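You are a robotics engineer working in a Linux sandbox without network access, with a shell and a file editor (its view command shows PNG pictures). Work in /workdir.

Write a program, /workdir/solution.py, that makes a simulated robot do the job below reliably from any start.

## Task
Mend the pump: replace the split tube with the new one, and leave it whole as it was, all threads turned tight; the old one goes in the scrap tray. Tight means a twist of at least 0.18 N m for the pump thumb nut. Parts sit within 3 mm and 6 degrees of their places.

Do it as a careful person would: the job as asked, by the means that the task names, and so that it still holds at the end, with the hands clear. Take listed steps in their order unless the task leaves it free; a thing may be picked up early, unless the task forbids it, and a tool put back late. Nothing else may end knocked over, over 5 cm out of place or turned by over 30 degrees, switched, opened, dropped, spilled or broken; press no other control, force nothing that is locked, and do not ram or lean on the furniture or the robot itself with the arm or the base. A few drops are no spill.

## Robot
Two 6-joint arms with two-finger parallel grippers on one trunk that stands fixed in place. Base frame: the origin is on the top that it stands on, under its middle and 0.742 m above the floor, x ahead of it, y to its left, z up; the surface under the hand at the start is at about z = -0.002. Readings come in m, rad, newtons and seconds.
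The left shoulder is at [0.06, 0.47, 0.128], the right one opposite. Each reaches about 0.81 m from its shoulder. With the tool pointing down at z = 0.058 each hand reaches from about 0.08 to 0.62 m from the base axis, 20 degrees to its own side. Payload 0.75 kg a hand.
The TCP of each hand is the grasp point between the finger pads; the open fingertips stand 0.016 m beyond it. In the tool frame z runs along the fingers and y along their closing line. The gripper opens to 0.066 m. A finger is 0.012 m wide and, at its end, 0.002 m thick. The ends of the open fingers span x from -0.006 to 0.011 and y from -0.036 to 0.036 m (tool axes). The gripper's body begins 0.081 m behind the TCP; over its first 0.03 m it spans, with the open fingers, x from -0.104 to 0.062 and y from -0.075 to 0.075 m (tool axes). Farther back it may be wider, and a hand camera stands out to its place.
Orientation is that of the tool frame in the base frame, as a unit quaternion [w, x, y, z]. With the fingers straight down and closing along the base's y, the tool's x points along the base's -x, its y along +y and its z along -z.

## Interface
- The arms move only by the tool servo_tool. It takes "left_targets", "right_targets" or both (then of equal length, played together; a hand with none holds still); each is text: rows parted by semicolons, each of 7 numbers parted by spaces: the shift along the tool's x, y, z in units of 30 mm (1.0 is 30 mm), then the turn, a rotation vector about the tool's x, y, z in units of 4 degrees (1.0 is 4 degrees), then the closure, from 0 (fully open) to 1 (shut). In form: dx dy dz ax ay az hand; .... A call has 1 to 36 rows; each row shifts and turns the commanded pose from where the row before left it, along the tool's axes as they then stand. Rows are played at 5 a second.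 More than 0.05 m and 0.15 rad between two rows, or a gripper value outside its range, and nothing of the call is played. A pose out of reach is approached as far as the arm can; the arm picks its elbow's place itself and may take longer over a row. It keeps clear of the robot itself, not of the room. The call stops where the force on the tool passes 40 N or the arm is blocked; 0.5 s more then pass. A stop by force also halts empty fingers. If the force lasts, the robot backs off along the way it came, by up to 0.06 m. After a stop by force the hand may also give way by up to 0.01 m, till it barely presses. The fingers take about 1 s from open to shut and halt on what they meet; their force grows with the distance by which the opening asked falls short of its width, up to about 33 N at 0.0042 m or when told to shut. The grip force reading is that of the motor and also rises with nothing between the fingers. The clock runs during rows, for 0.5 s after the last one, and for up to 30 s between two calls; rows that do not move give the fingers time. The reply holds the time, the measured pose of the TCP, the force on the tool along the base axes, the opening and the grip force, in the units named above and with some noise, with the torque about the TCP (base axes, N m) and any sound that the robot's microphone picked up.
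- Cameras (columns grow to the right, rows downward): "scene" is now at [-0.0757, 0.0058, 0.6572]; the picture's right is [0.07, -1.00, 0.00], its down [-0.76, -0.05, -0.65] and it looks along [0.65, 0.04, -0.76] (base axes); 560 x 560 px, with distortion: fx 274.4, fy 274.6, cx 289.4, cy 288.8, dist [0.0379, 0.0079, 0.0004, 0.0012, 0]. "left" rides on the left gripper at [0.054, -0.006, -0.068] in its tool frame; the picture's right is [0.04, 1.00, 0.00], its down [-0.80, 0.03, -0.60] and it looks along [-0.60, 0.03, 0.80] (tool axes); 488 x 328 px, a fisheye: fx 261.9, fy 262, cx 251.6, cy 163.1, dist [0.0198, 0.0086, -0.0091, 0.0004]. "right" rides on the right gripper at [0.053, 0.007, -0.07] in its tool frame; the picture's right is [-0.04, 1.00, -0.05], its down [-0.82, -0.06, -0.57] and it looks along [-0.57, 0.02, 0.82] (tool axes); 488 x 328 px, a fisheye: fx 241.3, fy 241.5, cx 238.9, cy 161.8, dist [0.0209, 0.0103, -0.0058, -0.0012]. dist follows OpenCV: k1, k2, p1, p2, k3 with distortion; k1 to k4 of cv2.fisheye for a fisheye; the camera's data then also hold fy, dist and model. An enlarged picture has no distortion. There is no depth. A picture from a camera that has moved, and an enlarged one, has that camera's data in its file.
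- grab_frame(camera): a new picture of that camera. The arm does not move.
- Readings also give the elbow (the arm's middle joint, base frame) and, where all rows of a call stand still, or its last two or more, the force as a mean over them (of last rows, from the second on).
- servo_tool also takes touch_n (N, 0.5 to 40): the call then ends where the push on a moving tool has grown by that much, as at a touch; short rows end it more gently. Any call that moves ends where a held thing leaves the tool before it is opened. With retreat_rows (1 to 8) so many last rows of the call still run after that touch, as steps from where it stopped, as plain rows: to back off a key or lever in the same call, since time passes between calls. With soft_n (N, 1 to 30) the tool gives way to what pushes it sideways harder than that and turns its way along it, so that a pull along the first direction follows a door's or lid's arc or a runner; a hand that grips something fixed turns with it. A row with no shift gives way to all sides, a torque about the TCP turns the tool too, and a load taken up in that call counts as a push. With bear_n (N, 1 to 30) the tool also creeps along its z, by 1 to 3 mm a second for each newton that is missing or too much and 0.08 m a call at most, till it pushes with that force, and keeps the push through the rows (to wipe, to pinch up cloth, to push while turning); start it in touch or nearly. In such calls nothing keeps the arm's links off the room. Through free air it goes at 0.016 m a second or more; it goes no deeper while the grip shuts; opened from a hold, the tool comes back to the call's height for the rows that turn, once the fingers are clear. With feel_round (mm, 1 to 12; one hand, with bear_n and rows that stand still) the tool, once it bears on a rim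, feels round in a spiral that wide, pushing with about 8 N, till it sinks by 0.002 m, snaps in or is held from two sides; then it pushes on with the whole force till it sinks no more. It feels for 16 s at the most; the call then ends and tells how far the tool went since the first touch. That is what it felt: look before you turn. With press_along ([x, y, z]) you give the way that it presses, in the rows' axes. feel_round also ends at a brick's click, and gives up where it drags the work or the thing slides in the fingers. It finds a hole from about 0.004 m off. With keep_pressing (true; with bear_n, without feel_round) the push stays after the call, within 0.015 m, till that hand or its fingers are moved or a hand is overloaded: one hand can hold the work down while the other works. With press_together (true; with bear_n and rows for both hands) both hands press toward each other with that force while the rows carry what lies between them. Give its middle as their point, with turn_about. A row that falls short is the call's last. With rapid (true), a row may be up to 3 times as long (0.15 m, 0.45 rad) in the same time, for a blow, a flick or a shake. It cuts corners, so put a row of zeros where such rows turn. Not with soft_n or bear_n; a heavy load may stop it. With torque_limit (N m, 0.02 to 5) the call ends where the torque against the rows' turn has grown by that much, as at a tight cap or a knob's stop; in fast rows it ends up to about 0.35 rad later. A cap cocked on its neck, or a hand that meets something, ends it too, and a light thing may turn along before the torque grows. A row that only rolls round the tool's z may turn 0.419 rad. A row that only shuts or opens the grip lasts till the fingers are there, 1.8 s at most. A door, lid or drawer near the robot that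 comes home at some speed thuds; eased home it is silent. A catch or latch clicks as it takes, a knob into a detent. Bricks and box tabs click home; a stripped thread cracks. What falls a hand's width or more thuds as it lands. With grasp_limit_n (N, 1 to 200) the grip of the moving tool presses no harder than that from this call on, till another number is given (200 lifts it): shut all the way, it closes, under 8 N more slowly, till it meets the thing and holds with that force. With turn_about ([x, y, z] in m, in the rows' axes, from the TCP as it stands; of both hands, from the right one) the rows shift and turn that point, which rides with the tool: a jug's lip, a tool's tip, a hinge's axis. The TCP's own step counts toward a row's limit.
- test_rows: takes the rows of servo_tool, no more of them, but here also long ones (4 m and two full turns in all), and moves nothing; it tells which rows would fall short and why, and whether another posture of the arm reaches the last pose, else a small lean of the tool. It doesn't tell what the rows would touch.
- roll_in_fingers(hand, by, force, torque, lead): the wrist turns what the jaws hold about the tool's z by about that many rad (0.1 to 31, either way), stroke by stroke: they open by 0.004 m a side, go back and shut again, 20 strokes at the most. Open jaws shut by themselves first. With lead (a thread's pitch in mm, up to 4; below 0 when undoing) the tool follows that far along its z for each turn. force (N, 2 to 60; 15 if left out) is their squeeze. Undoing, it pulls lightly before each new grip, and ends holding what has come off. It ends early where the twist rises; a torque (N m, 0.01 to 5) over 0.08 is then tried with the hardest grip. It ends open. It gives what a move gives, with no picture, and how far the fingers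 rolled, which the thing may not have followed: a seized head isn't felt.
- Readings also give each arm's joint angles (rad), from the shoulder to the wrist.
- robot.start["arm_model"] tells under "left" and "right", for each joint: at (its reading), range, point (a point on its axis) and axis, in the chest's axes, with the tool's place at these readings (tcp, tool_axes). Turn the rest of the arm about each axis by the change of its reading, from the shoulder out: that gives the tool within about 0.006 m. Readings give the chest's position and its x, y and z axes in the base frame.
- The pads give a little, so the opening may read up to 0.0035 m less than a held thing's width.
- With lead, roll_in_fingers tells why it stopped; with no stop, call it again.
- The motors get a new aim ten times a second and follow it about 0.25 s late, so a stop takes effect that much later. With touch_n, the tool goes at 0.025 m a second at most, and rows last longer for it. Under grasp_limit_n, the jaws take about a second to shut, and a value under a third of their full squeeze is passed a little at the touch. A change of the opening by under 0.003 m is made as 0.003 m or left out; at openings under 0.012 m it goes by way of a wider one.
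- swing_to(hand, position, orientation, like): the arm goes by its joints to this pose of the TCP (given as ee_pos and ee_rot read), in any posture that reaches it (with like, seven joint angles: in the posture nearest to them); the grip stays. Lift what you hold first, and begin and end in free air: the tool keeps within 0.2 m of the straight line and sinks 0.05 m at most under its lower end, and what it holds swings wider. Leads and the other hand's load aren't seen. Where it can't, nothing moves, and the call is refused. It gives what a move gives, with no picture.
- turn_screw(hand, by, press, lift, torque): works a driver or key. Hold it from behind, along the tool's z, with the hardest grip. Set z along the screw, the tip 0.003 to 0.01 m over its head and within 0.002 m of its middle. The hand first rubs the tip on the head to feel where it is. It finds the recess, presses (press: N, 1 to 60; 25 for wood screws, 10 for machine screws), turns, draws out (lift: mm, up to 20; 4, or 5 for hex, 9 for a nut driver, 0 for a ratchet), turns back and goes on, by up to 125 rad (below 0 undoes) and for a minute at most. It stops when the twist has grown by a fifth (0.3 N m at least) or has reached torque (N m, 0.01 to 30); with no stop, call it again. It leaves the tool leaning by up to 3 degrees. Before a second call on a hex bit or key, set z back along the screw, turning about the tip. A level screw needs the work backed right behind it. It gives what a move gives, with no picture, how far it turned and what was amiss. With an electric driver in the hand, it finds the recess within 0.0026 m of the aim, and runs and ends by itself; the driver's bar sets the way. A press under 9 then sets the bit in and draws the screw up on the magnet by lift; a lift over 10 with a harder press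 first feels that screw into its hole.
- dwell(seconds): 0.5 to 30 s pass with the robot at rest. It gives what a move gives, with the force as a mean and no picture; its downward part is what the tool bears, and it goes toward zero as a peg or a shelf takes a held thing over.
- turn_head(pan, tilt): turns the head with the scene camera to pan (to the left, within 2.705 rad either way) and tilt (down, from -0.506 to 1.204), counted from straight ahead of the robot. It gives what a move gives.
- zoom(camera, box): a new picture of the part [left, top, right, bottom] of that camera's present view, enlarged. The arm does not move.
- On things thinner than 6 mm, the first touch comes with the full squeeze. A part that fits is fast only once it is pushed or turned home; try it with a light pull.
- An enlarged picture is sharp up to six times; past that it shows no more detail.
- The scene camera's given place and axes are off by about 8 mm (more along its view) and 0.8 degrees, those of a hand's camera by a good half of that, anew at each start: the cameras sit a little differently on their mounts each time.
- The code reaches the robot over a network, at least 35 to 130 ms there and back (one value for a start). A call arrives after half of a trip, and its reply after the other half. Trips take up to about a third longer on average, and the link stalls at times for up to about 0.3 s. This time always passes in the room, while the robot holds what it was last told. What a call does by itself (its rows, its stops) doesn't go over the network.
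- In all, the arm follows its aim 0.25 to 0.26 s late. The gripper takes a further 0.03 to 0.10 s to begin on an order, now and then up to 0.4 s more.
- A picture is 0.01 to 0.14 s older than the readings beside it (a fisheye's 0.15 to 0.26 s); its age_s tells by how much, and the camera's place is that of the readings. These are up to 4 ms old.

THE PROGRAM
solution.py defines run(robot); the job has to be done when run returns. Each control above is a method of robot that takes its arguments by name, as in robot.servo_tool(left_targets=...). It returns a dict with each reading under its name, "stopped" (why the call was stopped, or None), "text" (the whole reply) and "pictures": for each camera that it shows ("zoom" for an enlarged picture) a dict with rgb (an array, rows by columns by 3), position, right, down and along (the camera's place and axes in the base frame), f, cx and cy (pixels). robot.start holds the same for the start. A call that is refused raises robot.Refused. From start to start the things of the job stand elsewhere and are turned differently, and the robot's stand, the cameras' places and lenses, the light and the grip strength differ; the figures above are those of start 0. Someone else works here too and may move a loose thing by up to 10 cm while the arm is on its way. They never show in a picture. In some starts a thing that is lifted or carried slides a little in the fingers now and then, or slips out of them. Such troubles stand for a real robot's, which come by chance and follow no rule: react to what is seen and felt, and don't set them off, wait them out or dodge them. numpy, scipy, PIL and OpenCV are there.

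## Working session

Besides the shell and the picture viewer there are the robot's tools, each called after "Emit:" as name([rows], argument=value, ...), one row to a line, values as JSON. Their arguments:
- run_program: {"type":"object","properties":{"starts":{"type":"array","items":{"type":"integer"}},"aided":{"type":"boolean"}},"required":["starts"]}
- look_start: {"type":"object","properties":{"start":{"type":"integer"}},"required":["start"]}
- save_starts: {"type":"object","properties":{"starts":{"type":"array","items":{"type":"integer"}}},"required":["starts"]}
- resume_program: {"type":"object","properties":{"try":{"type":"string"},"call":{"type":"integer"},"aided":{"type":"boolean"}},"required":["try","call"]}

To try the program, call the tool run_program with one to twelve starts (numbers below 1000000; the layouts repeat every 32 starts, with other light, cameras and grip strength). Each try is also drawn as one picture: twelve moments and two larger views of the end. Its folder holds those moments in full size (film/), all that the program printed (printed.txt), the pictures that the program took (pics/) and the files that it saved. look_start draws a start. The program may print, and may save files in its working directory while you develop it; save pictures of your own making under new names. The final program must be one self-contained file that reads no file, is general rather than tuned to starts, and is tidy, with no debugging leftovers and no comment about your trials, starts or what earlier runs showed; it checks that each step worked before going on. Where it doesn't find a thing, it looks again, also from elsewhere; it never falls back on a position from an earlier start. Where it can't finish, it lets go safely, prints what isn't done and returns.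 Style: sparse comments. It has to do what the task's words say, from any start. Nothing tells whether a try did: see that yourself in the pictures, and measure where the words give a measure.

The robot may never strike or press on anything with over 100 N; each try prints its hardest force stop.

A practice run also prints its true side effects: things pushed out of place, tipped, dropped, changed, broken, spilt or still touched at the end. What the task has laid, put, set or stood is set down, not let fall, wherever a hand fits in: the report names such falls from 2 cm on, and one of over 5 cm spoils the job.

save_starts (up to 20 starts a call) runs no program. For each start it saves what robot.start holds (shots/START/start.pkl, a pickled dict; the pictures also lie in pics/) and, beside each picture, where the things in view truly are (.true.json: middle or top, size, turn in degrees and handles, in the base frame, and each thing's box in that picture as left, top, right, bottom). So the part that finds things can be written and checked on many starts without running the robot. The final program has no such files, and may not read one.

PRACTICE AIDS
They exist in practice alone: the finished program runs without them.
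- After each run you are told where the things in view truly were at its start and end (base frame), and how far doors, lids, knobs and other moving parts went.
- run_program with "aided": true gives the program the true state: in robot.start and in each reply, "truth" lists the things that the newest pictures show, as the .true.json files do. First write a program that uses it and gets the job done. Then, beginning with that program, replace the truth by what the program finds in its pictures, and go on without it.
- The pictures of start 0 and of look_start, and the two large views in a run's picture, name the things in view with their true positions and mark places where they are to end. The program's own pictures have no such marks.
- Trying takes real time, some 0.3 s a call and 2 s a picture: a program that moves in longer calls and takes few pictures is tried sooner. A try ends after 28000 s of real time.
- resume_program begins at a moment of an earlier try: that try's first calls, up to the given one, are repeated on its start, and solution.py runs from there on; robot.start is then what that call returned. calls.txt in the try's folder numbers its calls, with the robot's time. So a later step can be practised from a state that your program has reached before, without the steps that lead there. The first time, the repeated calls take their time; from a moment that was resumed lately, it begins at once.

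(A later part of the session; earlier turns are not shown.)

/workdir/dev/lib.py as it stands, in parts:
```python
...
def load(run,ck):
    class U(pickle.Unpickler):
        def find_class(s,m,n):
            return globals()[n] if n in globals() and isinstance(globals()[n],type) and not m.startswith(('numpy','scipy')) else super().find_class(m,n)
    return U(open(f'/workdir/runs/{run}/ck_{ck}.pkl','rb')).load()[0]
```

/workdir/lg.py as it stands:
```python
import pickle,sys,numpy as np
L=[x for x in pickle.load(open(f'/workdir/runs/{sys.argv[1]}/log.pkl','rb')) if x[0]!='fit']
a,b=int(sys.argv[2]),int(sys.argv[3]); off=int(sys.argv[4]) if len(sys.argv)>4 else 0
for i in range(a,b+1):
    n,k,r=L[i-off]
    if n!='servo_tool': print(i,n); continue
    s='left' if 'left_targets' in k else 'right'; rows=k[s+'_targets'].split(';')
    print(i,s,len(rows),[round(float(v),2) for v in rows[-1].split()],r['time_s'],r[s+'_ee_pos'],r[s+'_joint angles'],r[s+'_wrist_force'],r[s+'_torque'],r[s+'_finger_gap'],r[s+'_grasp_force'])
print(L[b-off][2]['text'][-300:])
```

```bash
cd /workdir && for r in 024_start38 024_start46; do W=150 ./d $r | grep -v -E 'settle|ERR' | grep -B7 -A5 STOPPED; echo; done; grep -l "held thing left" runs/01[89]_*/debug.txt runs/02[0-3]_*/debug.txt; for f in $(grep -l "held thing left" runs/01[89]_*/debug.txt runs/02[0-3]_*/debug.txt); do echo $f $(grep -c "STOPPED.*held thing" $f); done
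```

```text
[431 698s] fit 195 left 0.71 cam [0 -0.5 0.5 -0.2 0.1 0] pump 0.65 [-0.1 0 0 0 0 0] left nut 0.87 [0 0 -0.9 0 0 2.4]
[436 711s] regrip 25.100 21.800 height 1.513 in tool [-0.8 0 22] tips 7.455
[438 731s] stroke False 2.867 twist 0.148 lag 4.487
[438 731s] TRUTH pump thumb nut [([0.214, 0.05, 0.093], 11.0, 0, [0.086, 0.1]), ([0.196, -0.118, 0.017], -9.0, 0, [0.009, 0.024])]
[440 733s] fit 196 left 0.71 cam [-0.1 -0.3 0.6 -0.2 0.1 -0.1] pump 0.66 [-0.1 0 0 0 0 0.1] left nut 0.83 [0 0 -0.9 0 0 3]
[440 733s] fit 197 left 0.70 cam [-0.1 -0.3 0.6 -0.2 0.1 -0.1] pump 0.65 [-0.1 0 0 0 0 0.1] left nut 0.82 [0 0 -0.9 0 0 3.1]
[445 745s] regrip 25.400 20.100 height 0.618 in tool [-0.5 0.1 21.3] tips 5.809
[447 767s] STOPPED servo_tool stopped in row 35 (left hand): the held thing left the tool; the commanded pose is now the measured one
[447 767s] REPLY servo_tool {'stopped in row 35 (left hand)': 'the held thing left the tool; the commanded pose is now the measured one'}
Setback: the left arm stopped: stopped in row 35 (left hand): the held thing left the tool; the commanded pose is now the measured one.
[447 767s] CHECKPOINT trouble447
[450 775s] fit 198 scene 0.73 cam [0 0 0.1 0 0 0] pump 0.73 [-1.6 -1.3 0 0 0 0.1]
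[452 778s] fit 199 left 0.72 cam [0.3 0.1 -0.2 -0.1 0.1 0] pump 0.68 [0 -0.1 0 0 0 0] left nut 0.91 [0 -0.2 -0.5 0 0 -6.5]
--
[455 781s] fit 203 scene 0.81 cam [0 -0.1 0.6 0 -0.2 0] right nut 0.81 [0.2 -0.3 0 0 0 0.2]
[457 784s] fit 204 left 0.70 cam [0.4 0.3 0.2 -0.2 0.3 0] pump 0.66 [0.1 -0.1 0 0 0 0] left nut 0.89 [0 -0.1 0.1 0 0 -0.5]
[457 784s] fit 205 left 0.70 cam [0.4 0.3 0.2 -0.2 0.3 0] pump 0.66 [0.1 -0.1 0 0 0 0] left nut 0.88 [0 -0.1 0.1 0 0 -0.5]
[459 787s] fit 206 left 0.66 cam [0.2 0.2 0.8 -0.2 0 0.1] pump 0.62 [0.1 -0.1 0 0 0 -0.1] left nut 0.84 [0 0.1 -0.1 0 0 -0.1]
[459 787s] fit 207 left 0.66 cam [0.2 0.2 0.8 -0.2 0 0.1] pump 0.62 [0.1 -0.1 0 0 0 -0.1] left nut 0.84 [0 0.1 -0.1 0 0 -0.1]
[462 794s] took left nut 0.025 32.700 [-0.3 -0.2 -1 -0.2 0 0.2]
[462 794s] CHECKPOINT on_left nut
[463 795s] STOPPED servo_tool stopped in row 2 (left hand): the torque grew by the amount asked; the commanded pose is now the measured one
[463 795s] REPLY servo_tool {'stopped in row 2 (left hand)': 'the torque grew by the amount asked; the commanded pose is now the measured one'}
[463 795s] stroke True 0.044 twist -0.388 lag 0.000
[463 795s] TRUTH pump thumb nut [([0.211, 0.052, 0.092], 135.0, 0, [0.085, 0.099]), ([0.194, -0.116, 0.017], -9.0, 0, [0.009, 0.024])]
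[465 796s] fit 208 left 0.71 cam [-0.1 0.1 0.4 -0.1 0.1 0] pump 0.71 [0 0 0 0 0 0] left nut 0.68 [-0.1 0.1 -0.2 0 0 2.8]
[465 796s] fit 209 left 0.70 cam [-0.1 0.1 0.4 -0.1 0.1 0] pump 0.71 [0 0 0 0 0 0] left nut 0.65 [-0.1 0.1 -0.2 0 0 2.8]
[470 804s] regrip 25.400 32.700 height -0.160 in tool [1.8 -0.3 21.3] tips 5.113
[471 807s] STOPPED servo_tool stopped in row 8 (left hand): the torque grew by the amount asked; the commanded pose is now the measured one
[471 807s] REPLY servo_tool {'stopped in row 8 (left hand)': 'the torque grew by the amount asked; the commanded pose is now the measured one'}
[472 808s] tighten 0.367
[472 808s] TRUTH pump thumb nut [([0.211, 0.052, 0.092], 131.0, 0, [0.085, 0.099]), ([0.194, -0.116, 0.017], -9.0, 0, [0.009, 0.024])]
[474 810s] fit 210 left 0.67 cam [-0.2 0.2 0.4 -0.2 0.1 0] pump 0.66 [0.1 0.1 0 0 0 -0.1] left nut 0.72 [-0.1 -0.2 0 0 0 -4.3]
[474 810s] fit 211 left 0.68 cam [-0.2 0.2 0.4 -0.2 0.1 0] pump 0.67 [0.1 0.1 0 0 0 -0.1] left nut 0.73 [-0.1 -0.2 0 0 0 -4.4]
[478 817s] regrip 25.400 33.100 height -0.160 in tool [1.4 0.2 21.5] tips 5.297
[479 818s] STOPPED servo_tool stopped in row 4 (left hand): the torque grew by the amount asked; the commanded pose is now the measured one
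[479 818s] REPLY servo_tool {'stopped in row 4 (left hand)': 'the torque grew by the amount asked; the commanded pose is now the measured one'}
[480 819s] tighten 0.444
[480 819s] TRUTH pump thumb nut [([0.212, 0.052, 0.092], 130.0, 0, [0.085, 0.099]), ([0.194, -0.116, 0.017], -9.0, 0, [0.009, 0.024])]
[485 824s] fit 212 left 0.74 cam [-0.2 0.2 -1.6 -0.2 0.2 0.1] pump 0.71 [0.1 0.1 0 0 0 -0.1] left nut 0.90 [0.1 0 0.2 0 0 -0.8]
[485 824s] fit 213 left 0.74 cam [-0.2 0.2 -1.6 -0.2 0.2 0.1] pump 0.71 [0.1 0.1 0 0 0 -0.2] left nut 0.90 [0.1 0 0.2 0 0 -0.8]
--
[594 1047s] fit 238 right 0.77 cam [0.1 0.3 0.6 0.1 0.1 0] pump 0.74 [0.1 0 0 0 0 0] right nut 0.87 [0 0 -0.9 0 0 5.3]
[599 1060s] regrip 25.400 19.500 height 1.102 in tool [0.2 -0.1 22.6] tips 7.707
[601 1080s] stroke False 2.878 twist 0.329 lag 3.173
[601 1080s] TRUTH pump thumb nut [([0.212, 0.051, 0.092], 130.0, 0, [0.085, 0.099]), ([0.22, -0.054, 0.092], 75.0, 0, [0.085, 0.099])]
[603 1081s] fit 239 right 0.76 cam [0 0.2 0.8 0 0.1 0.1] pump 0.75 [0.1 0 0 0 0 -0.1] right nut 0.80 [0 0 -0.8 0 0 4.8]
[603 1081s] fit 240 right 0.76 cam [0 0.2 0.8 0 0.1 0.1] pump 0.75 [0.1 0 0 0 0 -0.1] right nut 0.80 [0 0 -0.8 0 0 5.1]
[608 1094s] regrip 25.400 21.900 height 0.274 in tool [0.3 -0.1 21.1] tips 5.345
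[609 1095s] STOPPED servo_tool stopped in row 3 (right hand): the torque grew by the amount asked; the commanded pose is now the measured one
[609 1095s] REPLY servo_tool {'stopped in row 3 (right hand)': 'the torque grew by the amount asked; the commanded pose is now the measured one'}
[609 1095s] stroke True -2.676 twist -0.366 lag 0.000
[609 1095s] TRUTH pump thumb nut [([0.212, 0.051, 0.092], 130.0, 0, [0.085, 0.099]), ([0.22, -0.054, 0.092], 74.0, 0, [0.085, 0.099])]
[611 1096s] fit 241 right 0.74 cam [0.2 0.1 0.4 -0.1 0.1 -0.1] pump 0.74 [0 -0.1 0 0 0 0.2] right nut 0.76 [0 0.2 -0.1 0 0 -1]
[611 1096s] fit 242 right 0.75 cam [0.2 0.1 0.4 -0.1 0.1 -0.1] pump 0.74 [0 -0.1 0 0 0 0.2] right nut 0.78 [0 0.2 -0.1 0 0 -1.1]
[616 1106s] regrip 25.100 33.100 height 0.145 in tool [0.8 0.4 20.7] tips 4.758
[617 1115s] STOPPED servo_tool stopped in row 24 (right hand): the torque grew by the amount asked; the commanded pose is now the measured one
[617 1115s] REPLY servo_tool {'stopped in row 24 (right hand)': 'the torque grew by the amount asked; the commanded pose is now the measured one'}
[618 1116s] tighten 0.498
[618 1116s] TRUTH pump thumb nut [([0.212, 0.051, 0.092], 130.0, 0, [0.085, 0.099]), ([0.22, -0.054, 0.092], 68.0, 0, [0.085, 0.099])]
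[620 1118s] fit 243 right 0.75 cam [-0.3 -0.5 0.4 -0.2 -0.1 0] pump 0.76 [-0.1 0.1 0 0 0 0] right nut 0.73 [0.2 -0.1 -0.2 0 0 -5.5]
[620 1118s] fit 244 right 0.76 cam [-0.3 -0.5 0.4 -0.2 -0.1 0] pump 0.76 [-0.1 0.1 0 0 0 0] right nut 0.74 [0.2 0 -0.1 0 0 -5.5]
[624 1125s] regrip 25.100 32.800 height 0.011 in tool [0.4 0.1 21.1] tips 5.003
[625 1126s] STOPPED servo_tool stopped in row 4 (right hand): the torque grew by the amount asked; the commanded pose is now the measured one
[625 1126s] REPLY servo_tool {'stopped in row 4 (right hand)': 'the torque grew by the amount asked; the commanded pose is now the measured one'}
[626 1127s] tighten 0.471
[626 1127s] TRUTH pump thumb nut [([0.212, 0.051, 0.092], 130.0, 0, [0.085, 0.099]), ([0.22, -0.054, 0.092], 67.0, 0, [0.085, 0.099])]
[631 1131s] fit 245 right 0.77 cam [0.2 -0.6 -0.4 -0.2 0.2 0] pump 0.75 [-0.2 0 0 0 0 0] right nut 0.84 [0 -0.2 -0.1 0 0 -2]
[631 1131s] fit 246 right 0.77 cam [0.2 -0.6 -0.4 -0.2 0.2 0] pump 0.76 [-0.2 0 0 0 0 0] right nut 0.84 [0 -0.2 -0.1 0 0 -2]

[258 430s] CHECKPOINT s4
[258 430s] STEP put_in new tube
[258 430s] plan new tube left cost 4.574 grasp 1 to [301.3 -40.3 60.1]
[261 439s] fit 125 left 0.90 cam [0.1 -0.2 1.4 -0.5 0.1 0] new tube 0.90 [1.7 -1.8 0 -0.1 0 -0.1]
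[263 442s] fit 126 left 0.92 cam [0 0 2.1 -0.5 0.1 0] new tube 0.92 [-0.5 0.1 0 -0.1 0 0]
[266 448s] took new tube 0.006 33.000 [0.8 0.5 -1.2 0.4 0.5 -0.2]
[269 450s] fit 127 left 0.81 cam [0 0 0 0 0 0] new tube 0.81 [-0.3 0.6 -0.3 -0.4 0.1 0.2]
[270 453s] STOPPED servo_tool stopped in row 9 (left hand): the held thing left the tool; the commanded pose is now the measured one
[270 453s] REPLY servo_tool {'stopped in row 9 (left hand)': 'the held thing left the tool; the commanded pose is now the measured one'}
Setback: the left arm stopped: stopped in row 9 (left hand): the held thing left the tool; the commanded pose is now the measured one.
[270 453s] CHECKPOINT trouble270
[273 460s] fit 128 scene 0.78 cam [0 0 0.8 0 0 0] pump 0.78 [1.3 0.8 0 0 0 0.1]
[274 460s] fit 129 scene 0.73 cam [0.1 0.2 0.5 -0.4 -0.1 0.1] scrap tray 0.73 [1 -1.2 0 0 0 0.2]
--
[463 761s] TRUTH pump thumb nut [([0.299, 0.013, 0.088], -127.0, 0, [0.081, 0.095]), ([0.348, -0.157, 0.01], 25.0, 0, [0.003, 0.018])]
[465 762s] fit 188 left 0.56 cam [0 -0.5 1.1 -0.3 0.3 0.1] pump 0.47 [-0.1 0 0 0 0 -0.1] left nut 0.83 [-0.2 0.5 -0.8 0 0 6.1]
[465 762s] fit 189 left 0.57 cam [0 -0.5 1.1 -0.3 0.3 0.1] pump 0.46 [-0.1 0 0 0 0 -0.1] left nut 0.85 [-0.1 0.5 -0.8 0 0 6]
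[465 762s] fit 190 left 0.48 cam [0 0 1.5 0 0 0] pump 0.48 [-0.7 0.1 0 0 0 -0.6]
[465 762s] fit 191 left 0.57 cam [0.1 0 1.2 -0.2 0.2 -0.1] pump 0.47 [0 0 0 0 0 0.2] left nut 0.84 [-0.1 0.6 -0.6 0 0 6.2]
[465 762s] fit 192 left 0.57 cam [0.1 0 1.2 -0.2 0.2 -0.1] pump 0.46 [0 0 0 0 0 0.2] left nut 0.85 [-0.1 0.6 -0.6 0 0 6.3]
[470 776s] regrip 26.000 25.400 height 1.134 in tool [-0.3 0.2 20.7] tips 5.800
[472 795s] STOPPED servo_tool stopped in row 19 (left hand): the torque grew by the amount asked; the commanded pose is now the measured one
[472 795s] REPLY servo_tool {'stopped in row 19 (left hand)': 'the torque grew by the amount asked; the commanded pose is now the measured one'}
[472 795s] stroke True 1.398 twist -0.235 lag 0.000
[472 795s] TRUTH pump thumb nut [([0.3, 0.013, 0.088], 50.0, 0, [0.08, 0.095]), ([0.348, -0.157, 0.01], 25.0, 0, [0.003, 0.018])]
[474 796s] fit 193 left 0.66 cam [-0.3 0.6 1.6 0.1 -0.6 0.1] pump 0.65 [0.2 0 0 0 0 -0.2] left nut 0.68 [0 0.1 -0.6 0 0 -3.6]
[474 796s] fit 194 left 0.66 cam [-0.3 0.6 1.6 0 -0.6 0.1] pump 0.65 [0.2 0.1 0 0 0 -0.2] left nut 0.66 [-0.1 0.1 -0.5 0 0 -3.5]
[479 805s] regrip 25.700 32.700 height 0.566 in tool [0.5 -0.5 21] tips 5.532
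[480 815s] tighten 0.517
[480 815s] TRUTH pump thumb nut [([0.3, 0.013, 0.088], 36.0, 0, [0.08, 0.095]), ([0.348, -0.157, 0.01], 25.0, 0, [0.003, 0.018])]
[482 817s] fit 195 left 0.73 cam [-0.5 0.9 1.1 0.2 -0.1 0.1] pump 0.75 [0.3 0.1 0 0 0 -0.1] left nut 0.68 [0 -0.2 -0.4 0 0 -10.8]
[482 817s] fit 196 left 0.75 cam [-0.5 0.9 1.1 0.2 -0.1 0.1] pump 0.75 [0.3 0.1 0 0 0 -0.1] left nut 0.72 [0 -0.2 -0.5 0 0 -12.9]
[483 818s] regrip 25.800 33.100 height 0.057 in tool [0.9 0.2 20.9] tips 4.954
[484 820s] STOPPED servo_tool stopped in row 4 (left hand): the torque grew by the amount asked; the commanded pose is now the measured one
[484 820s] REPLY servo_tool {'stopped in row 4 (left hand)': 'the torque grew by the amount asked; the commanded pose is now the measured one'}
[485 821s] tighten 0.501
[485 821s] TRUTH pump thumb nut [([0.3, 0.013, 0.088], 34.0, 0, [0.08, 0.095]), ([0.348, -0.157, 0.01], 25.0, 0, [0.003, 0.018])]
[487 822s] fit 197 left 0.75 cam [-0.5 0.7 1 0.2 0 0] pump 0.76 [0.2 0.1 0 0 0 0] left nut 0.71 [-0.1 0 -0.2 0 0 -2.2]
[487 822s] fit 198 left 0.75 cam [-0.5 0.6 1 0.2 0 0] pump 0.76 [0.2 0.1 0 0 0 0] left nut 0.70 [-0.1 0 -0.2 0 0 -2.2]
[491 829s] regrip 25.800 32.600 height -0.146 in tool [1.8 0.3 21.3] tips 5.167
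[492 831s] STOPPED servo_tool stopped in row 4 (left hand): the torque grew by the amount asked; the commanded pose is now the measured one
[492 831s] REPLY servo_tool {'stopped in row 4 (left hand)': 'the torque grew by the amount asked; the commanded pose is now the measured one'}
[493 832s] tighten 0.490
[493 832s] TRUTH pump thumb nut [([0.3, 0.013, 0.088], 33.0, 0, [0.08, 0.095]), ([0.348, -0.157, 0.01], 25.0, 0, [0.003, 0.018])]
[498 836s] fit 199 left 0.71 cam [-0.4 0.2 0 0.2 -0.1 0] pump 0.68 [0.1 0.1 0 0 0 0] left nut 0.85 [0 0 0.2 0 0 -0.5]
[498 836s] fit 200 left 0.72 cam [-0.4 0.2 0 0.2 -0.1 0] pump 0.68 [0.1 0.1 0 0 0 0] left nut 0.85 [0 0 0.2 0 0 -0.5]
--
[566 942s] TRUTH pump thumb nut [([0.302, 0.017, 0.088], 34.0, 0, [0.08, 0.095]), ([0.321, -0.09, 0.092], -118.0, 0, [0.085, 0.099])]
[569 944s] fit 221 right 0.56 cam [-1.5 -2.1 1.3 -0.2 0.3 0] pump 0.47 [-0.5 0.5 0 0 0 0.1] right nut 0.83 [-0.3 0.1 -0.6 0 0 3.2]
[569 944s] fit 222 right 0.56 cam [-1.5 -2.1 1.3 -0.2 0.3 0] pump 0.47 [-0.5 0.5 0 0 0 0.1] right nut 0.83 [-0.3 0.1 -0.6 0 0 3.2]
[569 944s] fit 223 right 0.51 cam [0 0 1.6 0 0 0] pump 0.51 [-2.3 2.4 0 0 0 0.1]
[569 944s] fit 224 right 0.55 cam [0 0 1.3 -0.2 0.3 0] pump 0.47 [0 0 0 0 0 0] right nut 0.83 [-0.3 0.1 -0.6 0 0 3.1]
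[569 944s] fit 225 right 0.56 cam [0 0 1.3 -0.2 0.3 0] pump 0.47 [0 0 0 0 0 0] right nut 0.84 [-0.3 0.1 -0.6 0 0 3.1]
[580 969s] regrip 25.800 19.500 height 4.521 in tool [-1.3 0.5 19.2] tips 7.533
[582 975s] STOPPED servo_tool stopped in row 15 (right hand): the torque grew by the amount asked; the commanded pose is now the measured one
[582 975s] REPLY servo_tool {'stopped in row 15 (right hand)': 'the torque grew by the amount asked; the commanded pose is now the measured one'}
[582 975s] stroke True 2.319 twist -0.128 lag 0.000
[582 975s] TRUTH pump thumb nut [([0.302, 0.017, 0.088], 34.0, 0, [0.08, 0.095]), ([0.321, -0.09, 0.091], -45.0, 0, [0.084, 0.098])]
[586 983s] fit 226 right 0.49 cam [0.4 0.8 1.3 -0.1 -0.3 0.1] pump 0.44 [0.2 -0.1 0 0 0 -0.2] right nut 0.65 [-0.1 0.2 -0.1 0 0 7.9]
[586 983s] fit 227 right 0.48 cam [0.6 0.7 1.1 0 -0.1 0] pump 0.42 [0.2 -0.2 0 0 0 -0.1] right nut 0.66 [-0.2 0 -0.4 0 0 9.6]
--
[624 1100s] TRUTH pump thumb nut [([0.302, 0.017, 0.088], 34.0, 0, [0.08, 0.095]), ([0.321, -0.09, 0.088], 11.0, 0, [0.081, 0.096])]
[626 1102s] fit 240 right 0.56 cam [-0.4 -0.6 1 -0.2 0.2 0] pump 0.49 [-0.1 0.1 0 0 0 0.1] right nut 0.81 [0 0 -1 0 0 3.8]
[626 1102s] fit 241 right 0.56 cam [-0.4 -0.6 1 -0.2 0.2 0] pump 0.49 [-0.1 0.1 0 0 0 0.1] right nut 0.82 [0 0 -1 0 0 3.8]
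[626 1102s] fit 242 right 0.53 cam [0 0 1.2 0 0 0] pump 0.53 [-0.7 0.5 0 0 0 0.5]
[626 1102s] fit 243 right 0.56 cam [0 0.1 1 -0.2 0.2 0.1] pump 0.48 [0 0 0 0 0 -0.2] right nut 0.82 [0 0 -0.9 0 0 3.6]
[626 1102s] fit 244 right 0.56 cam [0 0.1 1 -0.2 0.2 0.1] pump 0.48 [0 0 0 0 0 -0.2] right nut 0.81 [0 0 -0.9 0 0 3.8]
[631 1115s] regrip 25.700 21.700 height 0.812 in tool [-0.9 0.1 19.5] tips 4.130
[633 1135s] STOPPED servo_tool stopped in row 22 (right hand): the torque grew by the amount asked; the commanded pose is now the measured one
[633 1135s] REPLY servo_tool {'stopped in row 22 (right hand)': 'the torque grew by the amount asked; the commanded pose is now the measured one'}
[633 1135s] stroke True 1.551 twist -0.292 lag 0.000
[633 1135s] TRUTH pump thumb nut [([0.302, 0.017, 0.088], 34.0, 0, [0.08, 0.095]), ([0.321, -0.09, 0.088], 114.0, 0, [0.081, 0.095])]
[635 1137s] fit 245 right 0.63 cam [-0.5 -0.1 0.8 0.3 -0.2 0.2] pump 0.69 [0 0.2 0 0 0 -0.2] right nut 0.38 [0.1 0 0 0 0 0.9]
[635 1137s] fit 246 right 0.68 cam [-0.6 -0.1 0.8 0.3 -0.2 0.2] pump 0.69 [0 0.2 0 0 0 -0.2] right nut 0.66 [0.4 0 -0.2 0 0 11.6]
[640 1146s] regrip 26.000 33.100 height 0.585 in tool [1.4 -0.1 18.6] tips 3.048
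[641 1148s] STOPPED servo_tool stopped in row 5 (right hand): the torque grew by the amount asked; the commanded pose is now the measured one
[641 1148s] REPLY servo_tool {'stopped in row 5 (right hand)': 'the torque grew by the amount asked; the commanded pose is now the measured one'}
[642 1149s] tighten 0.424
[642 1149s] TRUTH pump thumb nut [([0.302, 0.017, 0.088], 34.0, 0, [0.08, 0.095]), ([0.321, -0.09, 0.088], 112.0, 0, [0.081, 0.095])]
[644 1151s] fit 247 right 0.74 cam [-0.3 -0.3 0.3 0 -0.1 0.1] pump 0.74 [-0.1 0.1 0 0 0 -0.1] right nut 0.72 [0.3 0.1 -0.4 0 0 0.8]
[644 1151s] fit 248 right 0.75 cam [-0.3 -0.3 0.3 0 -0.1 0.1] pump 0.75 [-0.1 0.1 0 0 0 -0.1] right nut 0.73 [0.3 0.1 -0.4 0 0 0.9]
[648 1158s] regrip 26.000 32.500 height 0.143 in tool [1.2 0 18.3] tips 2.271
[649 1159s] STOPPED servo_tool stopped in row 4 (right hand): the torque grew by the amount asked; the commanded pose is now the measured one
[649 1159s] REPLY servo_tool {'stopped in row 4 (right hand)': 'the torque grew by the amount asked; the commanded pose is now the measured one'}
[650 1160s] tighten 0.409
[650 1160s] TRUTH pump thumb nut [([0.302, 0.017, 0.088], 34.0, 0, [0.08, 0.095]), ([0.321, -0.09, 0.088], 110.0, 0, [0.081, 0.095])]
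[655 1164s] fit 249 right 0.76 cam [-0.2 -0.3 -0.7 0.1 -0.4 0] pump 0.74 [-0.1 0.1 0 0 0 0] right nut 0.85 [0.1 0 0 0 0 -1.3]
[655 1164s] fit 250 right 0.76 cam [-0.2 -0.4 -0.7 0.1 -0.4 0] pump 0.74 [-0.1 0.1 0 0 0 0] right nut 0.85 [0.1 0 0 0 0 -1.2]

runs/019_start0/debug.txt
runs/019_start1/debug.txt
runs/019_start13/debug.txt
runs/019_start3/debug.txt
runs/019_start4/debug.txt
runs/019_start8/debug.txt
runs/020_start4/debug.txt
runs/019_start0/debug.txt 2
runs/019_start1/debug.txt 5
runs/019_start13/debug.txt 5
runs/019_start3/debug.txt 4
runs/019_start4/debug.txt 5
runs/019_start8/debug.txt 2
runs/020_start4/debug.txt 1
```

```bash
cd /workdir && W=140 ./d 020_start4 | grep -v -E 'settle|ERR|REPLY' | grep -B5 -A2 'STOPPED.*held thing'; python3 mv.py 020_start4; python3 lg.py 024_start46 268 270 | head -3 | cut -c1-200; python3 - <<'E'
import pickle
L=[x for x in pickle.load(open('runs/024_start46/log.pkl','rb')) if x[0]!='fit']
print([' '.join('%.1f'%float(v) for v in r.split()[:6]) for r in L[270][1]['left_targets'].split(';')][:12])
print([ (t['centre'],t['foot_top_z']) for i in (268,270,271) for t in L[i][2].get('truth',[]) if t['name']=='new tube'])
E
```

```text
[146 242s] STOPPED servo_tool stopped in row 4 (right hand): the torque grew by the amount asked; the commanded pose is now the measured one
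[146 242s] X lim 0.35 True q6 21.8 T -0.34 gap 24.9 yaw -111.000 [0.276, -0.109, 0.092] tcp [277.2 -108 105.5]
[147 249s] X lim 0.40 False q6 54.5 T 0.44 gap 24.6 yaw -115.000 [0.276, -0.109, 0.092] tcp [279.2 -109.9 105.4]
[148 254s] X lim 0.45 False q6 88.7 T 0.48 gap 24.3 yaw -116.000 [0.276, -0.109, 0.092] tcp [283.2 -115.9 105.3]
[149 259s] X lim 0.50 False q6 123.7 T 0.17 gap 17.4 yaw -115.000 [0.279, -0.101, 0.092] tcp [282.9 -118.8 105.4]
[150 261s] STOPPED servo_tool stopped in row 4 (right hand): the held thing left the tool; the commanded pose is now the measured one
Traceback (most recent call last):
 File "solution.py", line 1511, in run
020_start4 []
268 left 4 [0.0, 0.0, -0.17, 0.0, 0.0, -0.0, 1.0] 450.4 [0.2861, 0.2065, 0.0706] [0.853, 0.096, 0.0, 2.0, 0.016, 1.045, -2.723] [0.7, -0.1, -5.4] [-0.08, -0.02, -0.09] 0.0056 32.8
269 zoom
270 left 29 [0.0, 0.0, 0.0, 0.0, 0.0, 0.0, 1.0] 453.3 [0.2762, 0.1493, 0.1598] [0.974, 0.091, 0.0, 1.688, 0.009, 1.332, -2.096] [2.6, -2.4, 2.1] [0.05, 0.07, -0.04] 0.0 25.6
['-0.1 0.0 -0.9 0.0 -0.0 -0.1', '-0.1 0.0 -0.9 0.0 -0.0 -0.1', '-0.1 0.0 -0.9 0.0 -0.0 -0.1', '0.1 0.4 0.0 -0.0 0.1 -1.3', '0.1 0.4 0.0 -0.0 0.1 -1.3', '0.0 0.4 0.0 -0.1 0.1 -1.3', '-0.0 0.4 0.0 -0.1 0.1 -1.3', '-0.0 0.4 0.0 -0.1 0.0 -1.3', '-0.1 0.4 0.0 -0.1 0.0 -1.3', '-0.1 0.4 0.0 -0.1 0.0 -1.3', '-0.1 0.4 0.0 -0.1 0.0 -1.3', '-0.2 0.3 0.0 -0.1 0.0 -1.3']
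[([0.274, 0.18, 0.046], [0.026, 0.065]), ([0.236, 0.147, 0.019], [0.001, 0.036]), ([0.236, 0.147, 0.019], [0.001, 0.036])]
```

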